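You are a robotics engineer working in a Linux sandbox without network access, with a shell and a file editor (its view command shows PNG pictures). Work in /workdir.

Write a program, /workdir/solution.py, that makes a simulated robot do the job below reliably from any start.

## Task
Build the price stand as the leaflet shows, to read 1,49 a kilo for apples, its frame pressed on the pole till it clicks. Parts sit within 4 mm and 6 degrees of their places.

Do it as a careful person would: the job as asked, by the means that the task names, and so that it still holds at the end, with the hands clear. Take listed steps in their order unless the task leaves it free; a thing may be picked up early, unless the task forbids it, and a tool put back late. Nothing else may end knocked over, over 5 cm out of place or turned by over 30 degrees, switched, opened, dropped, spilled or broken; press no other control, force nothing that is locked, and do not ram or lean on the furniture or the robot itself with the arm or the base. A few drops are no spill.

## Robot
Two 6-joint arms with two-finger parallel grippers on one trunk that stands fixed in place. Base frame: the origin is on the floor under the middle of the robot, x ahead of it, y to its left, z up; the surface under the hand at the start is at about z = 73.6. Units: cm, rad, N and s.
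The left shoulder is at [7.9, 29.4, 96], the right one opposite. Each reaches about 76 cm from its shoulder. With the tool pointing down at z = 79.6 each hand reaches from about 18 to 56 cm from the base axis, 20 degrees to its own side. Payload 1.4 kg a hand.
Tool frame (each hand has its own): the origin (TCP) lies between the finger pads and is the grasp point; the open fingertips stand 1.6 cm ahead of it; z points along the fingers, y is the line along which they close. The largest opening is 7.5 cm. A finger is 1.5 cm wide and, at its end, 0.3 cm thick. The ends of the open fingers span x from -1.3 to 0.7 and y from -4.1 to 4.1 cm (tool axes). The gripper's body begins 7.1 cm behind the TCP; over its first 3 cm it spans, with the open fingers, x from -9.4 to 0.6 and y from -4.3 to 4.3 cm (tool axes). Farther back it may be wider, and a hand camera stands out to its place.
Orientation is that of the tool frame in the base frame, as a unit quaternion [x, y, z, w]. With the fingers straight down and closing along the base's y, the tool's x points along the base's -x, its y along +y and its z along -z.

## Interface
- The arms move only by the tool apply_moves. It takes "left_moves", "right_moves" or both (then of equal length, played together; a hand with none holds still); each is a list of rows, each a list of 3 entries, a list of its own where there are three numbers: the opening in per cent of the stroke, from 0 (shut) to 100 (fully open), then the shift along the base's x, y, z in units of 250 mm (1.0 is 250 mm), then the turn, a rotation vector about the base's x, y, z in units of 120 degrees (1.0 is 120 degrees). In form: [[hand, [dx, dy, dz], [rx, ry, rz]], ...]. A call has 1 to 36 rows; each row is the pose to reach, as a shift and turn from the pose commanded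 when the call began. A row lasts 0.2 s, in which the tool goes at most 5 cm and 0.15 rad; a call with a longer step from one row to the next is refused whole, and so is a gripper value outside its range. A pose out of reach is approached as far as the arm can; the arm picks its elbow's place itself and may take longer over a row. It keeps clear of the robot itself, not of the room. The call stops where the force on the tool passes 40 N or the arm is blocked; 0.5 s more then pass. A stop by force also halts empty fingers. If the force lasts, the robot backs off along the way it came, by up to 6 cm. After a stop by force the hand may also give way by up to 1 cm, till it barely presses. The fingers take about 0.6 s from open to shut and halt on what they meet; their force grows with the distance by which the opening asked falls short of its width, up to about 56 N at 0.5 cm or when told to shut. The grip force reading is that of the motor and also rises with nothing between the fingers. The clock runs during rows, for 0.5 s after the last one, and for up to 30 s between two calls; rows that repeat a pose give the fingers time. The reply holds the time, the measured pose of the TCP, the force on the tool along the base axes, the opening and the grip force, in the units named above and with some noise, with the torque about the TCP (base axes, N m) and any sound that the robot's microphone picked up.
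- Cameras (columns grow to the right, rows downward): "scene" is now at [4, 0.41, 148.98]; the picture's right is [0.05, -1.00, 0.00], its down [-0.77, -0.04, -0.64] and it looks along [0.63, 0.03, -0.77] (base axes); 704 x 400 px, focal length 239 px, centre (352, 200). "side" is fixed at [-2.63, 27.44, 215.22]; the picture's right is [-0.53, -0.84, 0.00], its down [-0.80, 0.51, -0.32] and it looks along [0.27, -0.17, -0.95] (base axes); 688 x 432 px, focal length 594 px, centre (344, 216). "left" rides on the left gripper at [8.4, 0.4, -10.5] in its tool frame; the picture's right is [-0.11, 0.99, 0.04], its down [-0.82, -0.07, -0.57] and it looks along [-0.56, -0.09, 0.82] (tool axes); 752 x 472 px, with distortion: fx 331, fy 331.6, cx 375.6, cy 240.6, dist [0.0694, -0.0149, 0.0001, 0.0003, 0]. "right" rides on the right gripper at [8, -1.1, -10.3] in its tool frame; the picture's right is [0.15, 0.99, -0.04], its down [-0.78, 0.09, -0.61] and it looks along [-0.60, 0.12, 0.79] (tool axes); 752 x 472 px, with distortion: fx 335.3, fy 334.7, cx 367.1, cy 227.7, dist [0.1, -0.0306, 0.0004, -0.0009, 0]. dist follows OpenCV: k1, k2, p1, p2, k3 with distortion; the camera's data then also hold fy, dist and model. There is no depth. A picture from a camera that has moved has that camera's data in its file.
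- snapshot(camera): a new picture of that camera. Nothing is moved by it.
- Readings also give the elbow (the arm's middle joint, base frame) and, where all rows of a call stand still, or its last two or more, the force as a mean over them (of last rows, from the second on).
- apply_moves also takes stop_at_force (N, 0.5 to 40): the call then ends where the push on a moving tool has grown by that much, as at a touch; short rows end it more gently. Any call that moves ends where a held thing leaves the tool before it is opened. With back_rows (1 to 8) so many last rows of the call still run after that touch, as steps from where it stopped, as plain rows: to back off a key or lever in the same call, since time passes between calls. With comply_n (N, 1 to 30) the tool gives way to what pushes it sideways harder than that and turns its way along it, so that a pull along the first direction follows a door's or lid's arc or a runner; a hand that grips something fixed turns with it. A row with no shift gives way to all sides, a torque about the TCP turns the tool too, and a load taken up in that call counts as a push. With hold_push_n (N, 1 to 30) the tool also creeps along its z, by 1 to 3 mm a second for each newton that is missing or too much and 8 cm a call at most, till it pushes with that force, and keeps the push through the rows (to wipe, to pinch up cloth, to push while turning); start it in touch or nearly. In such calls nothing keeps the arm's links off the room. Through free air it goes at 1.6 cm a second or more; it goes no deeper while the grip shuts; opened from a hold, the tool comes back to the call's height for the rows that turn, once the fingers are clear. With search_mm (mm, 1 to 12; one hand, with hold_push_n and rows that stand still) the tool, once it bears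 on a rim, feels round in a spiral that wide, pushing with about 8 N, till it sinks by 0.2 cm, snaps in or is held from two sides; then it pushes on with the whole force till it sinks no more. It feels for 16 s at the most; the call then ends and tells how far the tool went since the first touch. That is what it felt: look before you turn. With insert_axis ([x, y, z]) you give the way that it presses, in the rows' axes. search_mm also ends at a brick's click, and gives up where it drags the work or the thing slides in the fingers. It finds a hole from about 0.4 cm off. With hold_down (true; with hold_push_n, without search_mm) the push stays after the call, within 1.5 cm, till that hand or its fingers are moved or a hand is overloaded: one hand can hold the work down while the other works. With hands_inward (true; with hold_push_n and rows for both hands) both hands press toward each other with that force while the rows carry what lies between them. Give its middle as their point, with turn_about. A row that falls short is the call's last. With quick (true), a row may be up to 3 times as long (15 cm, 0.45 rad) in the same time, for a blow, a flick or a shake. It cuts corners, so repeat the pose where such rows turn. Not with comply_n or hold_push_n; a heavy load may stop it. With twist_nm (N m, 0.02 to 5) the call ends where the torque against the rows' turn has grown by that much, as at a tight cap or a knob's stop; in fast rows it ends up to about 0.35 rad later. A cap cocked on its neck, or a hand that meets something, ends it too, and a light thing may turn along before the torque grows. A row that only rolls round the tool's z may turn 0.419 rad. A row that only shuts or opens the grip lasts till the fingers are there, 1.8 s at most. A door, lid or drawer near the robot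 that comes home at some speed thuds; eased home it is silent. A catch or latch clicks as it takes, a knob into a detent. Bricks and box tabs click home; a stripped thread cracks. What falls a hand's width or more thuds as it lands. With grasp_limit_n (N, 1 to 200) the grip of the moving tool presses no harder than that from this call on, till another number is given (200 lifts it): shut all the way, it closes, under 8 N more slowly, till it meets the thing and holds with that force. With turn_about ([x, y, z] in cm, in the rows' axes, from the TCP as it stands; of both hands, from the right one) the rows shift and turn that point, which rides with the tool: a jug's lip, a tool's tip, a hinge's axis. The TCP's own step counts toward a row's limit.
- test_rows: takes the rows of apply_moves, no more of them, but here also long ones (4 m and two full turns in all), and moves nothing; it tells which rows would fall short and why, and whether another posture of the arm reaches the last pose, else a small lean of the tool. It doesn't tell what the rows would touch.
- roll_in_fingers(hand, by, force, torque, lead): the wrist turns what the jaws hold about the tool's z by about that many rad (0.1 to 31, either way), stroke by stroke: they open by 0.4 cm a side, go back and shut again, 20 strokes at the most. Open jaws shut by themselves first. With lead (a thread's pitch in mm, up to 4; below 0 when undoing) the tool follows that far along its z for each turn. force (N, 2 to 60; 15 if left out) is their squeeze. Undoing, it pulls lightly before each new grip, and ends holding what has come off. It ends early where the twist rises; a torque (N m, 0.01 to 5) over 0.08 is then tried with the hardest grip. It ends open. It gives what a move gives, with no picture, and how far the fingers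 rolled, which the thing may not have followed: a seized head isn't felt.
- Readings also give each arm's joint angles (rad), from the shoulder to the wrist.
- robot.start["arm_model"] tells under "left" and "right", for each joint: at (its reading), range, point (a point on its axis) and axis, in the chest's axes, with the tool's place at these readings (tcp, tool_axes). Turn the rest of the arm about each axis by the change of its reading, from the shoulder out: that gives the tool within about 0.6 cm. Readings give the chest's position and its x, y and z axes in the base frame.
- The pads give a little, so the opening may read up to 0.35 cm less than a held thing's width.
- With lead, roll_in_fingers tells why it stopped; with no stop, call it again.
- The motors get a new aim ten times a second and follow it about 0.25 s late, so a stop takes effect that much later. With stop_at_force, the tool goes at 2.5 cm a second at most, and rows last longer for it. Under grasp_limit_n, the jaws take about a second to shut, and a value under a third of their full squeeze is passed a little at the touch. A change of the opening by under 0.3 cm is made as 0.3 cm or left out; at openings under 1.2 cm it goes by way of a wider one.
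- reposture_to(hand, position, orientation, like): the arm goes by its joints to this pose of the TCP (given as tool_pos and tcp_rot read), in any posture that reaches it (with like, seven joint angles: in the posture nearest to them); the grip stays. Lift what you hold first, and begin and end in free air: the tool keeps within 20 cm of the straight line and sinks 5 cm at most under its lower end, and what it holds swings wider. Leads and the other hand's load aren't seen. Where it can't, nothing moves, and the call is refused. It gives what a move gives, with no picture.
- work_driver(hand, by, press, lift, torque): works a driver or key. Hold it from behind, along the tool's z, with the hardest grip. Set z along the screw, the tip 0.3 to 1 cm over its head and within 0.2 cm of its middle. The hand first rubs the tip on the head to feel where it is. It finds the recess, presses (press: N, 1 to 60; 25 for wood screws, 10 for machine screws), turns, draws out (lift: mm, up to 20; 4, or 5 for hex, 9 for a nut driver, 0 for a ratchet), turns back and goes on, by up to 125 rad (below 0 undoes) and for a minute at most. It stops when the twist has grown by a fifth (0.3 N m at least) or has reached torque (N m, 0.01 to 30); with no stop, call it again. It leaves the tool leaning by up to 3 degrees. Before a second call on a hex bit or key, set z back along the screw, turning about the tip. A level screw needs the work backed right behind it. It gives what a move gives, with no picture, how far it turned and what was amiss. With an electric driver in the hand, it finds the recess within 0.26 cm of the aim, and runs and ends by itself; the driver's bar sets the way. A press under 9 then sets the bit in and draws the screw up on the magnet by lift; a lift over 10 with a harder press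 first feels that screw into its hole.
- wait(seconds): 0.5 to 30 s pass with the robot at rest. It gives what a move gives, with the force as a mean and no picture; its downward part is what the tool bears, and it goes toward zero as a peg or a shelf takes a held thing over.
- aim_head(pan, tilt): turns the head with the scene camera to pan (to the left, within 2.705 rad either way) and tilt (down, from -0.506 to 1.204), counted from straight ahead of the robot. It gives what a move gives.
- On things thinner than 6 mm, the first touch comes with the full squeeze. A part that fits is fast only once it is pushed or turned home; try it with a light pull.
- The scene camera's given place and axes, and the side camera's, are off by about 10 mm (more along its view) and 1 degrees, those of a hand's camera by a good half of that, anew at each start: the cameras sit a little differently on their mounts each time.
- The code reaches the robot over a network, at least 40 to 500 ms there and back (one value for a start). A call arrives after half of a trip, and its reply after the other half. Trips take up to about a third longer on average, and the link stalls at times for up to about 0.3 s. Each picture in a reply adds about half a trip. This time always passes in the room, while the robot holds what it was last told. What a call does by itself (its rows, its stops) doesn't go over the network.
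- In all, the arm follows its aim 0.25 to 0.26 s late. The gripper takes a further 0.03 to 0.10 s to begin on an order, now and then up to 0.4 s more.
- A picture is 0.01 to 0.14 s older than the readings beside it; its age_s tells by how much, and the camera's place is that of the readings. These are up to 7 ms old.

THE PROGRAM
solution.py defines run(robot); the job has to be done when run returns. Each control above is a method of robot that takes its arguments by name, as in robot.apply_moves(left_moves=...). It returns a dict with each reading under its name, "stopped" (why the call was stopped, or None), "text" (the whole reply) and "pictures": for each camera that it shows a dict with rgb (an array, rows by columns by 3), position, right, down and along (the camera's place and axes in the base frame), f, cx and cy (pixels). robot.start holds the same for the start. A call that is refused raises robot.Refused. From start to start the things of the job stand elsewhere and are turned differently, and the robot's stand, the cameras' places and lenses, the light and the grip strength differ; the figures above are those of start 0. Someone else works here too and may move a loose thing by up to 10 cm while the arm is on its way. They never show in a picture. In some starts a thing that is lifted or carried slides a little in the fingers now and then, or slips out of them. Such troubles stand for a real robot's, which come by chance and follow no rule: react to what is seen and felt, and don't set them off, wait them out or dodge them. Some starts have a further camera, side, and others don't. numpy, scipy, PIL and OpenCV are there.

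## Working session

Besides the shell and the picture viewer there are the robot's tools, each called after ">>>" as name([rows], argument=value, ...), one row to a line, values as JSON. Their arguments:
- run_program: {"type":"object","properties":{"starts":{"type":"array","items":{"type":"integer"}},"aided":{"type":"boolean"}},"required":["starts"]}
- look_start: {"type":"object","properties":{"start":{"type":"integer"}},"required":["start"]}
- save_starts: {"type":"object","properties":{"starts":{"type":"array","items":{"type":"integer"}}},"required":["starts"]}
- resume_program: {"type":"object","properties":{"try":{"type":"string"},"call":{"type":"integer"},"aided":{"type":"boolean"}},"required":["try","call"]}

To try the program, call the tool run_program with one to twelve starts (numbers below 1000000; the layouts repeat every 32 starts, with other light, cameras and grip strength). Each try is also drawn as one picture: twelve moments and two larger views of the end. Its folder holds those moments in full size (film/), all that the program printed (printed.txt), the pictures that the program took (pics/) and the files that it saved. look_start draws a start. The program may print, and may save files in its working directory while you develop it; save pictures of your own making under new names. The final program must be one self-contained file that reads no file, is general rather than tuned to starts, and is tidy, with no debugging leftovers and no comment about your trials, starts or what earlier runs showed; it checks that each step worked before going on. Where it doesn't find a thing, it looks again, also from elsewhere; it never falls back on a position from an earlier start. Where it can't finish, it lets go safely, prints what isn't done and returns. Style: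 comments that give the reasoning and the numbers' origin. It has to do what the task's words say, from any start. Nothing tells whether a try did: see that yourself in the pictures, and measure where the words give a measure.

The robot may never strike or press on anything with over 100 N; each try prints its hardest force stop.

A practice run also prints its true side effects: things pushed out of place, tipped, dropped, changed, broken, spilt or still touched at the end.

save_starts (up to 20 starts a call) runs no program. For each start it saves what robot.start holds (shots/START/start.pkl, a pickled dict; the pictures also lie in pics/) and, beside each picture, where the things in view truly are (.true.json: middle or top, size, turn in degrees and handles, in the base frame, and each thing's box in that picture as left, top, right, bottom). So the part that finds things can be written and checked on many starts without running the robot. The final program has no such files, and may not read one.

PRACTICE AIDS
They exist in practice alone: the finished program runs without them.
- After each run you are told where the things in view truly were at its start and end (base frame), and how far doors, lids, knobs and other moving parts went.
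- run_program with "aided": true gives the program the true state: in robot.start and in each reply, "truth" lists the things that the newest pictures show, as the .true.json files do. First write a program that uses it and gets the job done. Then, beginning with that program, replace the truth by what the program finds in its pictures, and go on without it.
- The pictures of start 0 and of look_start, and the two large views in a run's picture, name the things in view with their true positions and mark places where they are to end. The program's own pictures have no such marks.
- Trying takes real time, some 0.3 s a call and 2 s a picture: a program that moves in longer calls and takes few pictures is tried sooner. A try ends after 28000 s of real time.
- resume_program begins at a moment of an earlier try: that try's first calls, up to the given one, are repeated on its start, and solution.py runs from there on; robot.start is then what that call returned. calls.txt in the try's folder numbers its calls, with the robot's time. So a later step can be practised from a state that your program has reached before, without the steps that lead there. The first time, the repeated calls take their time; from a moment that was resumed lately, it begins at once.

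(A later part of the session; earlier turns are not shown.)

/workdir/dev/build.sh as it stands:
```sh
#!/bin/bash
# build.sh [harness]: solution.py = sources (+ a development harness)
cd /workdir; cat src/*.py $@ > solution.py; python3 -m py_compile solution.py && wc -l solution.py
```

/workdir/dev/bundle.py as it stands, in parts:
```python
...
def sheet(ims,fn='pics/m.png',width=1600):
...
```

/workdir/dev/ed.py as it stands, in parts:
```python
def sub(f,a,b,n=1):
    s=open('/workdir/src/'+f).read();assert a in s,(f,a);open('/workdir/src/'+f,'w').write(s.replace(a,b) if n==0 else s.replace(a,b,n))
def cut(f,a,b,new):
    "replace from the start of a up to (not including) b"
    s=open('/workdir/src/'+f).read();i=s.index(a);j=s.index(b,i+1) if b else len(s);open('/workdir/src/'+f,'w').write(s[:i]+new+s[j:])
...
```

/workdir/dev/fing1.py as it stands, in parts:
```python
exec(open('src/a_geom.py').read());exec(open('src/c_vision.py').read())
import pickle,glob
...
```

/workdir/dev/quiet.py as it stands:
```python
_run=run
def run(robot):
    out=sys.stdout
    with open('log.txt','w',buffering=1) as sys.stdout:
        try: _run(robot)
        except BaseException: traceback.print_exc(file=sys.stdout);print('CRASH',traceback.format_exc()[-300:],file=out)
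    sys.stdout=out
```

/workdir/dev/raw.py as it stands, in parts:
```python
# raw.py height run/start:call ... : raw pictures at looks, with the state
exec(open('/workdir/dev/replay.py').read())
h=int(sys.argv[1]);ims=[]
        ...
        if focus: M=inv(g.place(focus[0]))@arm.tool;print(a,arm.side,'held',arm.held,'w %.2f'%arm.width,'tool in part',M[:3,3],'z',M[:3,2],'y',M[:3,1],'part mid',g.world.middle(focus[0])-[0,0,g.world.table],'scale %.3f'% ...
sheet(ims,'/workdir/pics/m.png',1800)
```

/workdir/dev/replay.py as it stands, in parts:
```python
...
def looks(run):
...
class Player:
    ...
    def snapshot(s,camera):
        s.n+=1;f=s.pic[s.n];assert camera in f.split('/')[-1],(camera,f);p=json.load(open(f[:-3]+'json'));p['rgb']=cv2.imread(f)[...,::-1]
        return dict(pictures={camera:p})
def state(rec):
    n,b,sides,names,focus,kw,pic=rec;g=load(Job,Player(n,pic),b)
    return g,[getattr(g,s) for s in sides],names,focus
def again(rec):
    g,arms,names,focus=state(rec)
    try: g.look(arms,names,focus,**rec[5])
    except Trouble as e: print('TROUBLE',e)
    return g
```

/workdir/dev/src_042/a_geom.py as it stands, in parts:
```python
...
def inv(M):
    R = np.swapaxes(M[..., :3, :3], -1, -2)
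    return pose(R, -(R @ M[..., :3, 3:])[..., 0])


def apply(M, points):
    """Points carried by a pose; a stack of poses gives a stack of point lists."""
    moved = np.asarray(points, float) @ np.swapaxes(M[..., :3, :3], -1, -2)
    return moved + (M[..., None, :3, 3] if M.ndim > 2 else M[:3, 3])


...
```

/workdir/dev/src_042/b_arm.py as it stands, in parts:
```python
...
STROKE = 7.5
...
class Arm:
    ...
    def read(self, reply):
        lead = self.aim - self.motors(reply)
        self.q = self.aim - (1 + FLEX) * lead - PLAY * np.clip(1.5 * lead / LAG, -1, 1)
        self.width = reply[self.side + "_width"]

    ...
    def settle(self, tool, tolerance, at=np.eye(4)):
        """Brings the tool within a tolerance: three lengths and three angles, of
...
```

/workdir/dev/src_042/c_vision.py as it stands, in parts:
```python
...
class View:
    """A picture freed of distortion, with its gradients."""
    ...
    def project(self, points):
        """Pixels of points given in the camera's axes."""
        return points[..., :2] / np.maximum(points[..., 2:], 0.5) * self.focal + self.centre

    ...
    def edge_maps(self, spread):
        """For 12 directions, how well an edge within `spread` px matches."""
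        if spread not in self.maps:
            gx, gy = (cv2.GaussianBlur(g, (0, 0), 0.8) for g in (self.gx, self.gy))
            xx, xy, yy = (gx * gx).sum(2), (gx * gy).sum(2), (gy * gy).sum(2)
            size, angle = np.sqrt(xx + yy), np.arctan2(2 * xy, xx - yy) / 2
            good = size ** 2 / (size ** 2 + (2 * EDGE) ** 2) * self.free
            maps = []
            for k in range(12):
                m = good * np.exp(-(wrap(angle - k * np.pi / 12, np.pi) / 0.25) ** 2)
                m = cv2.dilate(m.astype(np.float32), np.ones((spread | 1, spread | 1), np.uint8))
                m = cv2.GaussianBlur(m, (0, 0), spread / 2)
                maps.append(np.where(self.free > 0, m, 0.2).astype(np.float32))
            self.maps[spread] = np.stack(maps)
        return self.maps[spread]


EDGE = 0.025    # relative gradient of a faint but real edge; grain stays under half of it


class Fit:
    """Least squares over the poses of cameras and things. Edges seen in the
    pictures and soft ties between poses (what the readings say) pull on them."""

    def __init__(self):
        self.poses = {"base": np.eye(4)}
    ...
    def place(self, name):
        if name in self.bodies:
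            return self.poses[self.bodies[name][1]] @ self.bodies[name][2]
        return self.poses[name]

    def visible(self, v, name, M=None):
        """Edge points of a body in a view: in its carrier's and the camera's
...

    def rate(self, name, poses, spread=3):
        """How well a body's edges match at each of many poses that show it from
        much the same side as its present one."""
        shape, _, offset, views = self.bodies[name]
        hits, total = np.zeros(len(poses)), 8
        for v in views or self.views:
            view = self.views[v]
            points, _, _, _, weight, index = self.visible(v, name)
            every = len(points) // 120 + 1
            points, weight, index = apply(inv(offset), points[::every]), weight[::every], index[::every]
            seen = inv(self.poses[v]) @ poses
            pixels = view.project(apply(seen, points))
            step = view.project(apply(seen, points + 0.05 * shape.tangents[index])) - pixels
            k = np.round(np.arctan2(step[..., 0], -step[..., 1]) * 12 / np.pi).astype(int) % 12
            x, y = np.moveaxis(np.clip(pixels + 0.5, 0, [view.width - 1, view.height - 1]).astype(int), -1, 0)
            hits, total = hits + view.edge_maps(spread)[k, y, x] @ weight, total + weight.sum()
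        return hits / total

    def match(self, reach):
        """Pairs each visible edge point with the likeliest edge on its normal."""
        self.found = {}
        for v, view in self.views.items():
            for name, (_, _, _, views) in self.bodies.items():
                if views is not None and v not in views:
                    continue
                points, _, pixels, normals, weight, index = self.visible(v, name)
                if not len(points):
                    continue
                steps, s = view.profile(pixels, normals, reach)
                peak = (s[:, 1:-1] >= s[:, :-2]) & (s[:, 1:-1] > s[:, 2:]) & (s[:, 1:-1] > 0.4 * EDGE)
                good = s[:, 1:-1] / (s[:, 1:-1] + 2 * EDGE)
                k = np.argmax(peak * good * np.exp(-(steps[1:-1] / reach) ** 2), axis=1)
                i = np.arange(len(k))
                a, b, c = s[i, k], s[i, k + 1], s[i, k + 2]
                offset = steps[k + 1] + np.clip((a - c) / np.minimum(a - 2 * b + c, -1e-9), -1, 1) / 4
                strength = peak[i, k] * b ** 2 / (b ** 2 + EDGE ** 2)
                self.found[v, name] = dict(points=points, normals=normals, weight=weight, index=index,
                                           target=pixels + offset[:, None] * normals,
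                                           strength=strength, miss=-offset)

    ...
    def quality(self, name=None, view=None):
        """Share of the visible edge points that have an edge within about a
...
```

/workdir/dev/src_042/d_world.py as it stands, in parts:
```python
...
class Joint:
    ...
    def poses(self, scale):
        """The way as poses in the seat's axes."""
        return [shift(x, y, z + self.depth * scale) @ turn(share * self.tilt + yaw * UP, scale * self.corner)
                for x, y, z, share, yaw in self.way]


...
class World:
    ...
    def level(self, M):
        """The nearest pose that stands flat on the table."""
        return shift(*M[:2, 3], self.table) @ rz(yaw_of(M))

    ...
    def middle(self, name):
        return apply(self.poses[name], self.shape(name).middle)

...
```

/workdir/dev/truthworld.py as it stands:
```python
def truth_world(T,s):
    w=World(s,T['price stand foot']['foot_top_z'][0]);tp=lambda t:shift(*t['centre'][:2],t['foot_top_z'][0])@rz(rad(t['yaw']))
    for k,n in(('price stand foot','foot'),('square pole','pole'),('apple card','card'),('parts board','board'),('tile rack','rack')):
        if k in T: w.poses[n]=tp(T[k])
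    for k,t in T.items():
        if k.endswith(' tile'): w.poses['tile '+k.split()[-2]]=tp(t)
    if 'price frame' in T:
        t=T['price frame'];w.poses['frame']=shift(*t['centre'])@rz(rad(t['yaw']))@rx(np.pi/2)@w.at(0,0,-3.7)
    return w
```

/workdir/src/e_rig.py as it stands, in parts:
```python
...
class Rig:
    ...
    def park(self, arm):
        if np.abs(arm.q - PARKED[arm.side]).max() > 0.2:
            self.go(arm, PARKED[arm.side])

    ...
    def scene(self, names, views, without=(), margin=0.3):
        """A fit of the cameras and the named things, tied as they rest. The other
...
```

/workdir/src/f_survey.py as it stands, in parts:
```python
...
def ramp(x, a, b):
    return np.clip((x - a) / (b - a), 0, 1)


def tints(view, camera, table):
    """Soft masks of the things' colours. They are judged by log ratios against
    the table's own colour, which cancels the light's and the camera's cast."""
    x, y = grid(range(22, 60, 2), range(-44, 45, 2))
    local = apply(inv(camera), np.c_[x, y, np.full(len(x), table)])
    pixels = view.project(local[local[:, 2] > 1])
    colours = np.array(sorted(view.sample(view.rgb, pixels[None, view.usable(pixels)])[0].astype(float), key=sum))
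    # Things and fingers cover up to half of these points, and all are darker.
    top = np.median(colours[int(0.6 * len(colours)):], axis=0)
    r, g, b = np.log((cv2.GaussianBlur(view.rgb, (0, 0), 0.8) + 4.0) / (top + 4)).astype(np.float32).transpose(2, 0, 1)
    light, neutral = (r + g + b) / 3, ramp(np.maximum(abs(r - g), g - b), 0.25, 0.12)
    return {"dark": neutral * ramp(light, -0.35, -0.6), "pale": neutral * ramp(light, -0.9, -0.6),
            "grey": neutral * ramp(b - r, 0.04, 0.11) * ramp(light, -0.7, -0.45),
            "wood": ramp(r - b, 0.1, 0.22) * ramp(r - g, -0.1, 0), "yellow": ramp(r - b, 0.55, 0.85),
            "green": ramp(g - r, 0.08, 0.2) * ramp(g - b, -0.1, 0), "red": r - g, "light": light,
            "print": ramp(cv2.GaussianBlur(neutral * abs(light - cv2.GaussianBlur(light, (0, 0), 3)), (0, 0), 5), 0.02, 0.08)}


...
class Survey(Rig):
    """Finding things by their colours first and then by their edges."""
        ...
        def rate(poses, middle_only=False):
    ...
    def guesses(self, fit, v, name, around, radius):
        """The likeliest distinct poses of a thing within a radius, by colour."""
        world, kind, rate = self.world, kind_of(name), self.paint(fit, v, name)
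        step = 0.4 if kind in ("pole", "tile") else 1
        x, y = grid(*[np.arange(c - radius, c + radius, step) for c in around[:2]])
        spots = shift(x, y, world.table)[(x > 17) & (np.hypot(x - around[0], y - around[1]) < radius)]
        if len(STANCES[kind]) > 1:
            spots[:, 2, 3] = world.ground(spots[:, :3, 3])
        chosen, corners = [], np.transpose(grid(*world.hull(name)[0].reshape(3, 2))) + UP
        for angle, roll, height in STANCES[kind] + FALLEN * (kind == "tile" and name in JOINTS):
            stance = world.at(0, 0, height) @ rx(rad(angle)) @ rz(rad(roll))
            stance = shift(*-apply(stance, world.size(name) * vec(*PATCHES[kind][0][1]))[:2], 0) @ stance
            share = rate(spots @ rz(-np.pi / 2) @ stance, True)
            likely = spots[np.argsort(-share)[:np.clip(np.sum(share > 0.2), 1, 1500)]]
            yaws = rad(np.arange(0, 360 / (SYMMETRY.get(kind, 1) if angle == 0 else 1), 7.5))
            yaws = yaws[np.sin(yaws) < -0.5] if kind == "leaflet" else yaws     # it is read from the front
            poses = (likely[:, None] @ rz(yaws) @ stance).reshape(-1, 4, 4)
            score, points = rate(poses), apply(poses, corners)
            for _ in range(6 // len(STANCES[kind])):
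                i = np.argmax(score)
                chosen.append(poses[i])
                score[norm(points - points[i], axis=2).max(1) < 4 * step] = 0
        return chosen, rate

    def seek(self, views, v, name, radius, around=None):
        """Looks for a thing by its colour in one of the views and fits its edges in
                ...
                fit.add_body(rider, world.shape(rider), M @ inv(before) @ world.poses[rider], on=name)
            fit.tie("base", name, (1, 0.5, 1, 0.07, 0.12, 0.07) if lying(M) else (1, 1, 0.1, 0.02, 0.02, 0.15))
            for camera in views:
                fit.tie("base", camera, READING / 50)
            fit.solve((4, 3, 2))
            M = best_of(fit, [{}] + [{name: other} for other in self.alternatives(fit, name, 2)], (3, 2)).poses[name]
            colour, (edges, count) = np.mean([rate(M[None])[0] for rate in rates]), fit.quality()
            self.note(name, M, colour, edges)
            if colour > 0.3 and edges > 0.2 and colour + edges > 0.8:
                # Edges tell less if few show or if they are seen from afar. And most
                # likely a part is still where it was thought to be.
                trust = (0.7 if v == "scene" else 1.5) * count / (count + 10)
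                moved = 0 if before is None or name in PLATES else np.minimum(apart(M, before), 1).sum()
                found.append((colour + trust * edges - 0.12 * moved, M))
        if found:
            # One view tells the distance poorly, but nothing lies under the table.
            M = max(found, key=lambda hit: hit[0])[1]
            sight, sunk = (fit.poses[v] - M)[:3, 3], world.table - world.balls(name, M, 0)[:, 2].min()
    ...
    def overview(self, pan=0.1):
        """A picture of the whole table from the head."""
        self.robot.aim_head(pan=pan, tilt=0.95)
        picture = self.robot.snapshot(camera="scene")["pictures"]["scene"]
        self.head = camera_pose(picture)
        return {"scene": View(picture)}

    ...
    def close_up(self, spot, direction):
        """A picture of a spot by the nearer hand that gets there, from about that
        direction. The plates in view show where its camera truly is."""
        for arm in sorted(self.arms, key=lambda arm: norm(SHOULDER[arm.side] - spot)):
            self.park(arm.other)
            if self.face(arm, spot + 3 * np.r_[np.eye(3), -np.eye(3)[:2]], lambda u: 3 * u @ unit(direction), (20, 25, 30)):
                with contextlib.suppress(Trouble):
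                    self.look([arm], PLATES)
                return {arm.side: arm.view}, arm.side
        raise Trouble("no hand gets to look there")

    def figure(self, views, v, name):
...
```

```bash
cd /workdir && cat > /tmp/e1.py <<'EOF'
exec(open('/workdir/dev/ed.py').read())
sub('f_survey.py','''            "wood": ramp(r - b, 0.1, 0.22) * ramp(r - g, -0.1, 0), "yellow": ramp(r - b, 0.55, 0.85),
''','''            "wood": ramp(r - b, 0.1, 0.22) * ramp(r - g, -0.1, 0),
            "yellow": ramp((r - b) * (1 + 0.6 * ramp(g, -0.2, -0.05)), 0.55, 0.85),      # paler where the light falls on it
''')
sub('c_vision.py','''        return self.maps[spread]

''','''        return self.maps[spread]

    def support(self, poses, points, tangents):
        """How well each edge point matches, at each pose in the camera's axes."""
        pixels = self.project(apply(poses, points))
        step = self.project(apply(poses, points + 0.05 * tangents)) - pixels
        k = np.round(np.arctan2(step[..., 0], -step[..., 1]) * 12 / np.pi).astype(int) % 12
        x, y = np.moveaxis(np.clip(pixels + 0.5, 0, [self.width - 1, self.height - 1]).astype(int), -1, 0)
        return self.edge_maps(3)[k, y, x]

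''')
cut('c_vision.py','    def rate(self, name, poses, spread=3):','    def match(','''    def rate(self, name, poses):
        """How well a body's edges match at each of many poses that show it from
        much the same side as its present one."""
        shape, _, offset, views = self.bodies[name]
        hits, total = np.zeros(len(poses)), 8
        for v in views or self.views:
            points, _, _, _, weight, index = self.visible(v, name)
            every = len(points) // 120 + 1
            points, weight, index = apply(inv(offset), points[::every]), weight[::every], index[::every]
            hits += self.views[v].support(inv(self.poses[v]) @ poses, points, shape.tangents[index]) @ weight
            total += weight.sum()
        return hits / total

''')
sub('f_survey.py','''            score, points = rate(poses), apply(poses, corners)
''','''            score, points = rate(poses), apply(poses, corners)
            if kind == "pole" and angle:    # its shaft may have the table's colour, so edges have to tell how it lies
                best, shape = np.argsort(-score)[:4000], world.shape(name)
                score[best] += fit.views[v].support(inv(fit.poses[v]) @ poses[best], shape.points, shape.tangents).mean(1)
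''')
EOF
python3 /tmp/e1.py; cat > dev/rs.py <<'EOF'
# replay of the searches after a drop: head picture, then the next hand picture
exec(open('/workdir/dev/replay.py').read());Survey.seek=_seek;Survey.note=lambda *a:None
ims=[]
for a in sys.argv[1:]:
    run,n=a.split(':');r,s=run.split('/');run=f'0{r}_start{s}';n=int(n);L=looks(run)
    name=next(m[1] for l in open(f'/workdir/runs/{run}/log.txt') if (m:=re.match(rf' seek\[{n}\] (tile [a-z]+|pole) scene',l)))
    before=state(L[max(k for k in L if k<n)])[0];M=before.world.level(before.place(name))
    rec=L[min(k for k in L if k>n)];g=again(rec);arm=getattr(g,rec[2][0]);w=g.world
    w.settle(name,M);views={'scene':View(Player(n-1,rec[-1]).snapshot('scene')['pictures']['scene'])};out=[]
    for views,v,radius in ((views,'scene',25),({arm.side:arm.view},arm.side,16)):
        ok=g.seek(views,v,name,radius);f=g.scene([name],views);f.match(2);out+=[ok,w.middle(name),round(f.quality()[0],2)]
        c=views[v].project(apply(inv(f.poses[v]),w.middle(name)));h=30 if v=='scene' else 110;k=110/h
        im=cv2.warpAffine(views[v].rgb,np.array([[k,0,110-k*c[0]],[0,k,110-k*c[1]]]),(220,220),flags=cv2.INTER_CUBIC)
        for p in f.visible(v,name)[2]: cv2.circle(im,tuple(np.round((p-c)*k+110).astype(int).tolist()),1,(0,255,0) if ok else (255,0,0),-1)
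        cv2.putText(im,a,(2,14),0,.5,(255,0,255),1);ims.append(im)
    print(a,*out)
sheet(ims,'/workdir/pics/m.png',1800)
EOF
python3 dev/rs.py 41/203:49 41/217:45 41/218:36 41/219:51 42/217:152 42/217:193 42/218:198 42/218:244 42/219:274 42/219:301 42/220:228 42/220:266 42/221:247 42/221:295 42/222:129 42/222:153 42/217:28 42/217:84 42/219:128 42/220:28 42/221:84 42/222:31 41/217:208 41/220:133
```

```text
41/203:49 True [45.53 11.25 74.98] 0.54 True [47.11  8.19 74.97] 0.69
41/217:45 True [50.52 19.31 78.3 ] 0.5 True [50.66 19.33 78.29] 0.65
41/218:36 True [46.89 10.73 78.87] 0.55 True [47.08 10.73 78.86] 0.47
41/219:51 True [46.52 21.81 75.84] 0.7 True [46.51 21.83 75.51] 0.79
42/217:152 True [41.96 19.82 74.95] 0.83 True [41.88 19.97 74.97] 0.48
42/217:193 True [45.79 19.26 74.86] 0.79 True [45.74 19.38 74.9 ] 0.42
42/218:198 True [40.5  21.63 78.83] 0.38 True [44.97 20.59 75.49] 0.55
42/218:244 True [37.76 19.59 78.84] 0.54 True [44.53 20.25 75.88] 0.6
42/219:274 True [44.4  10.24 74.92] 0.68 True [44.2  10.35 74.88] 0.53
42/219:301 True [48.49 20.19 76.05] 0.64 True [48.55 20.56 75.69] 0.82
TROUBLE the foot and the board and the rack can't be seen where expected
42/220:228 True [39.46 19.81 77.67] 0.42 True [41.47 13.35 74.24] 0.46
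42/220:266 True [33.3  18.16 74.39] 0.71 True [33.13 17.97 74.58] 0.81
42/221:247 True [40.07 13.45 74.37] 0.8 True [39.94 13.27 74.23] 0.47
42/221:295 True [37.27 11.86 74.32] 0.64 True [36.72 12.17 74.65] 0.12
42/222:129 True [53.54 20.09 78.97] 0.46 True [59.03 20.48 75.18] 0.49
42/222:153 True [57.6  20.72 75.14] 0.68 True [57.43 20.61 75.12] 0.69
42/217:28 True [ 33.47 -18.33  74.36] 0.82 True [ 33.2  -18.11  74.36] 0.79
42/217:84 True [ 40.63 -10.07  75.52] 0.87 True [ 40.58 -10.06  75.24] 0.68
42/219:128 True [ 37.78 -22.98  77.06] 0.6 True [ 39.39 -22.87  74.45] 0.6
42/220:28 True [ 46.69 -21.33  75.89] 0.59 True [ 46.37 -20.92  75.86] 0.8
42/221:84 True [ 26.78 -18.99  73.78] 0.72 True [ 41.84 -27.81  78.05] 0.36
42/222:31 True [ 34.32 -17.63  74.79] 0.79 True [ 45.26 -25.68  78.54] 0.72
41/217:208 True [ 40.87 -15.27  75.26] 0.89 True [ 40.66 -15.13  75.25] 0.6
41/220:133 True [ 49.58 -28.37  76.38] 0.4 True [ 48.84 -28.38  75.89] 0.55
```

View /workdir/pics/m.png

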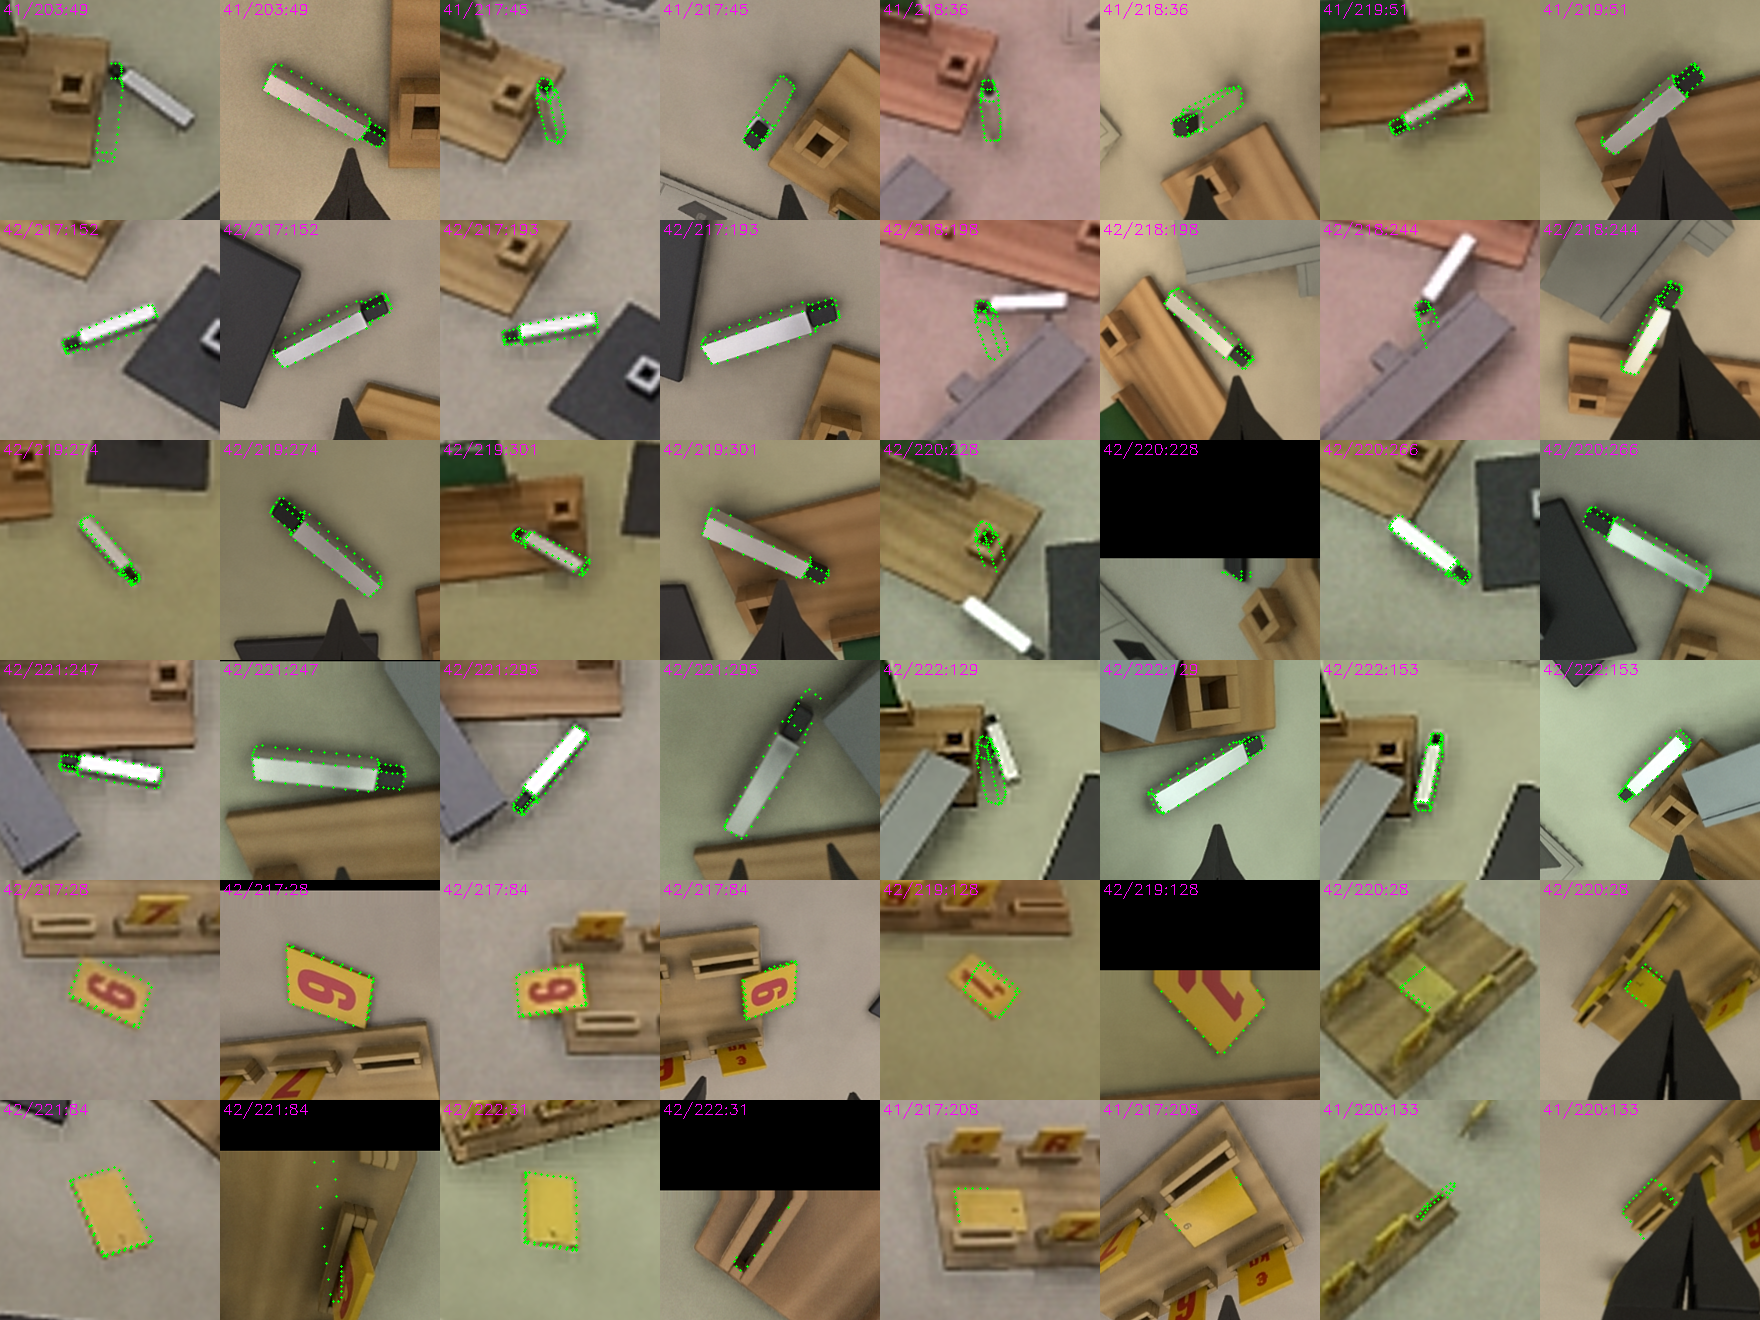

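```bash
cd /workdir && cat > /tmp/e1.py <<'EOF'
exec(open('/workdir/dev/ed.py').read())
sub('f_survey.py','''            if colour > 0.3 and edges > 0.2 and colour + edges > 0.8:
''','''            shows = max(rate(M[None], True)[0] for rate in rates) > 0.15
            if shows and colour > 0.3 and edges > 0.2 and colour + edges > 0.8:
''')
sub('h_job.py','''            with contextlib.suppress(Trouble):
                self.park(arm)

''','''            with contextlib.suppress(Trouble):
                self.park(arm)
                arm.opening = 0 if arm.held else STROKE     # shut, the fingers hide more from the camera

''')
EOF
python3 /tmp/e1.py; cat dev/AB dev/sv5.py dev/sv6.py
```

```text
A="128 129 130 131 132 133 134 135 136 137 138 139 141"; B="142 171 172 175 176 177 178 179 180 181 182 183 184"
# offline test of find_plates on the recorded head pictures
exec(open('dev/sv3.py').read().split("if __name__")[0])
def planar(w,T):
    key={'foot':'price stand foot','board':'parts board','rack':'tile rack'}
    A=np.array([complex(*w.poses[n][:2,3]) for n in key]);B=np.array([complex(*T[k]['centre'][:2]) for k in key.values()])
    a,b=A-A.mean(),B-B.mean();c=np.vdot(a,b)/np.vdot(a,a);return abs(a*c-b),1/abs(c)
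def head(r):
    L=looks('*start'+r);k=sorted(L)[0];g=state(L[k])[0];P=L[k][-1]
    g.world,g.head_error=World(1.0,TABLE),np.eye(4)
    for a in g.arms: a.q=PARKED[a.side]
    return g,{'scene':pic(P[max(c for c in P if c<k)])}
if __name__=='__main__':
  for r in [a for a in sys.argv[1:] if a[0]!='-']:
    g,views=head(r);t=time.time()
    try: g.find_plates(views)
    except Trouble as e: print(r,e);continue
    f=g.scene(list(g.world.poses),views);f.match(2);e,s=planar(g.world,truth(int(r)%32))
    print(r,'%.0fs scale %.3f spread %.3f'%(time.time()-t,g.world.scale/SC[int(r)%32],s),e,[round(float(f.quality(n)[0]),2) for n in PLATES],flush=True)
# offline replay of the whole survey
exec(open('dev/sv5.py').read().split("if __name__=='__main__':\n  for r in [a")[0])
def whole(r):
    g,views=head(r);L=looks('*start'+r);k=sorted(L)[:2];eyes={}
    for a in g.arms: a.error,a.checked=np.eye(4),None
    g.find_plates(views)
    for name in ("leaflet", "frame"): g.seek(views, "scene", name, *ANYWHERE)
    for c in k:
        h,arms,names,_=state(L[c]);arm=getattr(g,arms[0].side);arm.q=arms[0].q;g.robot=g.left.robot=g.right.robot=h.robot
        g.look([arm],names,names);views[arm.side]=arm.view;eyes[names[0]]=arm
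    return g,views,eyes
if __name__=='__main__':
  for r in [a for a in sys.argv[1:] if a[0]!='-']:
    g,views,eyes=whole(r);labs=[]
    Survey.figure=lambda s,*a:(labs.append(_figure(s,*a)),labs[-1])[1]
    try: g.find_parts(views,eyes);end='ok'
    except (Stop,Trouble) as e: end=str(e)
    T=truth(int(r)%32);w=g.world;out=[]
    key={'foot':'price stand foot','pole':'square pole','card':'apple card','frame':'price frame'}
    a,b=[[complex(*p[:2]) for p in P] for P in ([w.poses[n][:,3] for n in('board','rack')],[T[n]['centre'] for n in('parts board','tile rack')])]
    rot=(b[1]-b[0])/(a[1]-a[0])
    for n in w.poses:
        if n in key or 'tile' in n:
            m=w.middle(n);z=(complex(*m[:2])-a[0])*rot+b[0];m=vec(z.real,z.imag,m[2]-w.table+T['parts board']['foot_top_z'][0])
            e=min((m-t['centre'] for k,t in T.items() if (k==key[n] if n in key else k.endswith('tile'))),key=norm)
            if norm(e)>.5: out.append(f'{n}{e.round(1)}')
    print(r,'scale %.3f'%(w.scale/SC[int(r)%32]),end,*labs,*out,flush=True)
    pickle.dump((dumps(g),views),open(f'/tmp/sv{r}.pkl','wb'))
```

```bash
cd /workdir && dev/build.sh dev/harness.py dev/quiet.py && . dev/AB && (export OMP_NUM_THREADS=1; python3 dev/sv6.py $A > /tmp/svA.txt 2>&1 & python3 dev/sv6.py $B > /tmp/svB.txt 2>&1; wait); cat /tmp/svA.txt /tmp/svB.txt | grep -v "^ " | cut -c1-170
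```

```text
2272 solution.py
128 scale 1.002 ok apples nine seven one kilo six four
129 scale 1.002 close apples one seven back back six four
130 scale 0.997 ok apples nine seven one kilo six four
131 scale 1.011 close apples None seven one kilo six four frame[ 0.5  0.8 -0. ]
132 scale 0.998 close apples nine seven one kilo six None
133 scale 1.005 ok apples nine seven one kilo six four
134 scale 0.992 close apples nine seven None kilo six four
135 scale 0.991 ok apples nine seven one kilo six four
136 scale 1.015 ok apples nine seven one kilo six four
137 scale 1.008 ok apples nine seven one kilo six four
138 scale 1.012 close apples None seven one kilo six four
139 scale 0.998 ok apples kilo seven one nine six four
141 scale 1.004 ok apples nine seven one kilo six four
142 scale 1.000 close apples nine seven None kilo six four
171 scale 1.000 ok apples kilo seven one nine six four frame[1.8 0.1 0.2]
172 scale 0.990 ok apples nine seven one kilo six four tile six[ 1.5 -7.2 -0. ]
175 scale 1.020 close apples nine seven back back six four
176 scale 1.008 ok apples nine seven one kilo six four
177 scale 1.000 ok apples nine seven one kilo six four
178 scale 1.007 ok apples nine seven one kilo six four
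179 scale 1.022 ok apples nine seven one kilo six four
180 scale 1.006 ok apples nine seven one kilo six four
181 scale 1.021 ok apples nine seven one kilo six four
182 scale 1.021 close apples nine seven one None six four
183 scale 1.001 ok apples nine seven one kilo six four
184 scale 0.997 ok apples nine seven one kilo six four
```

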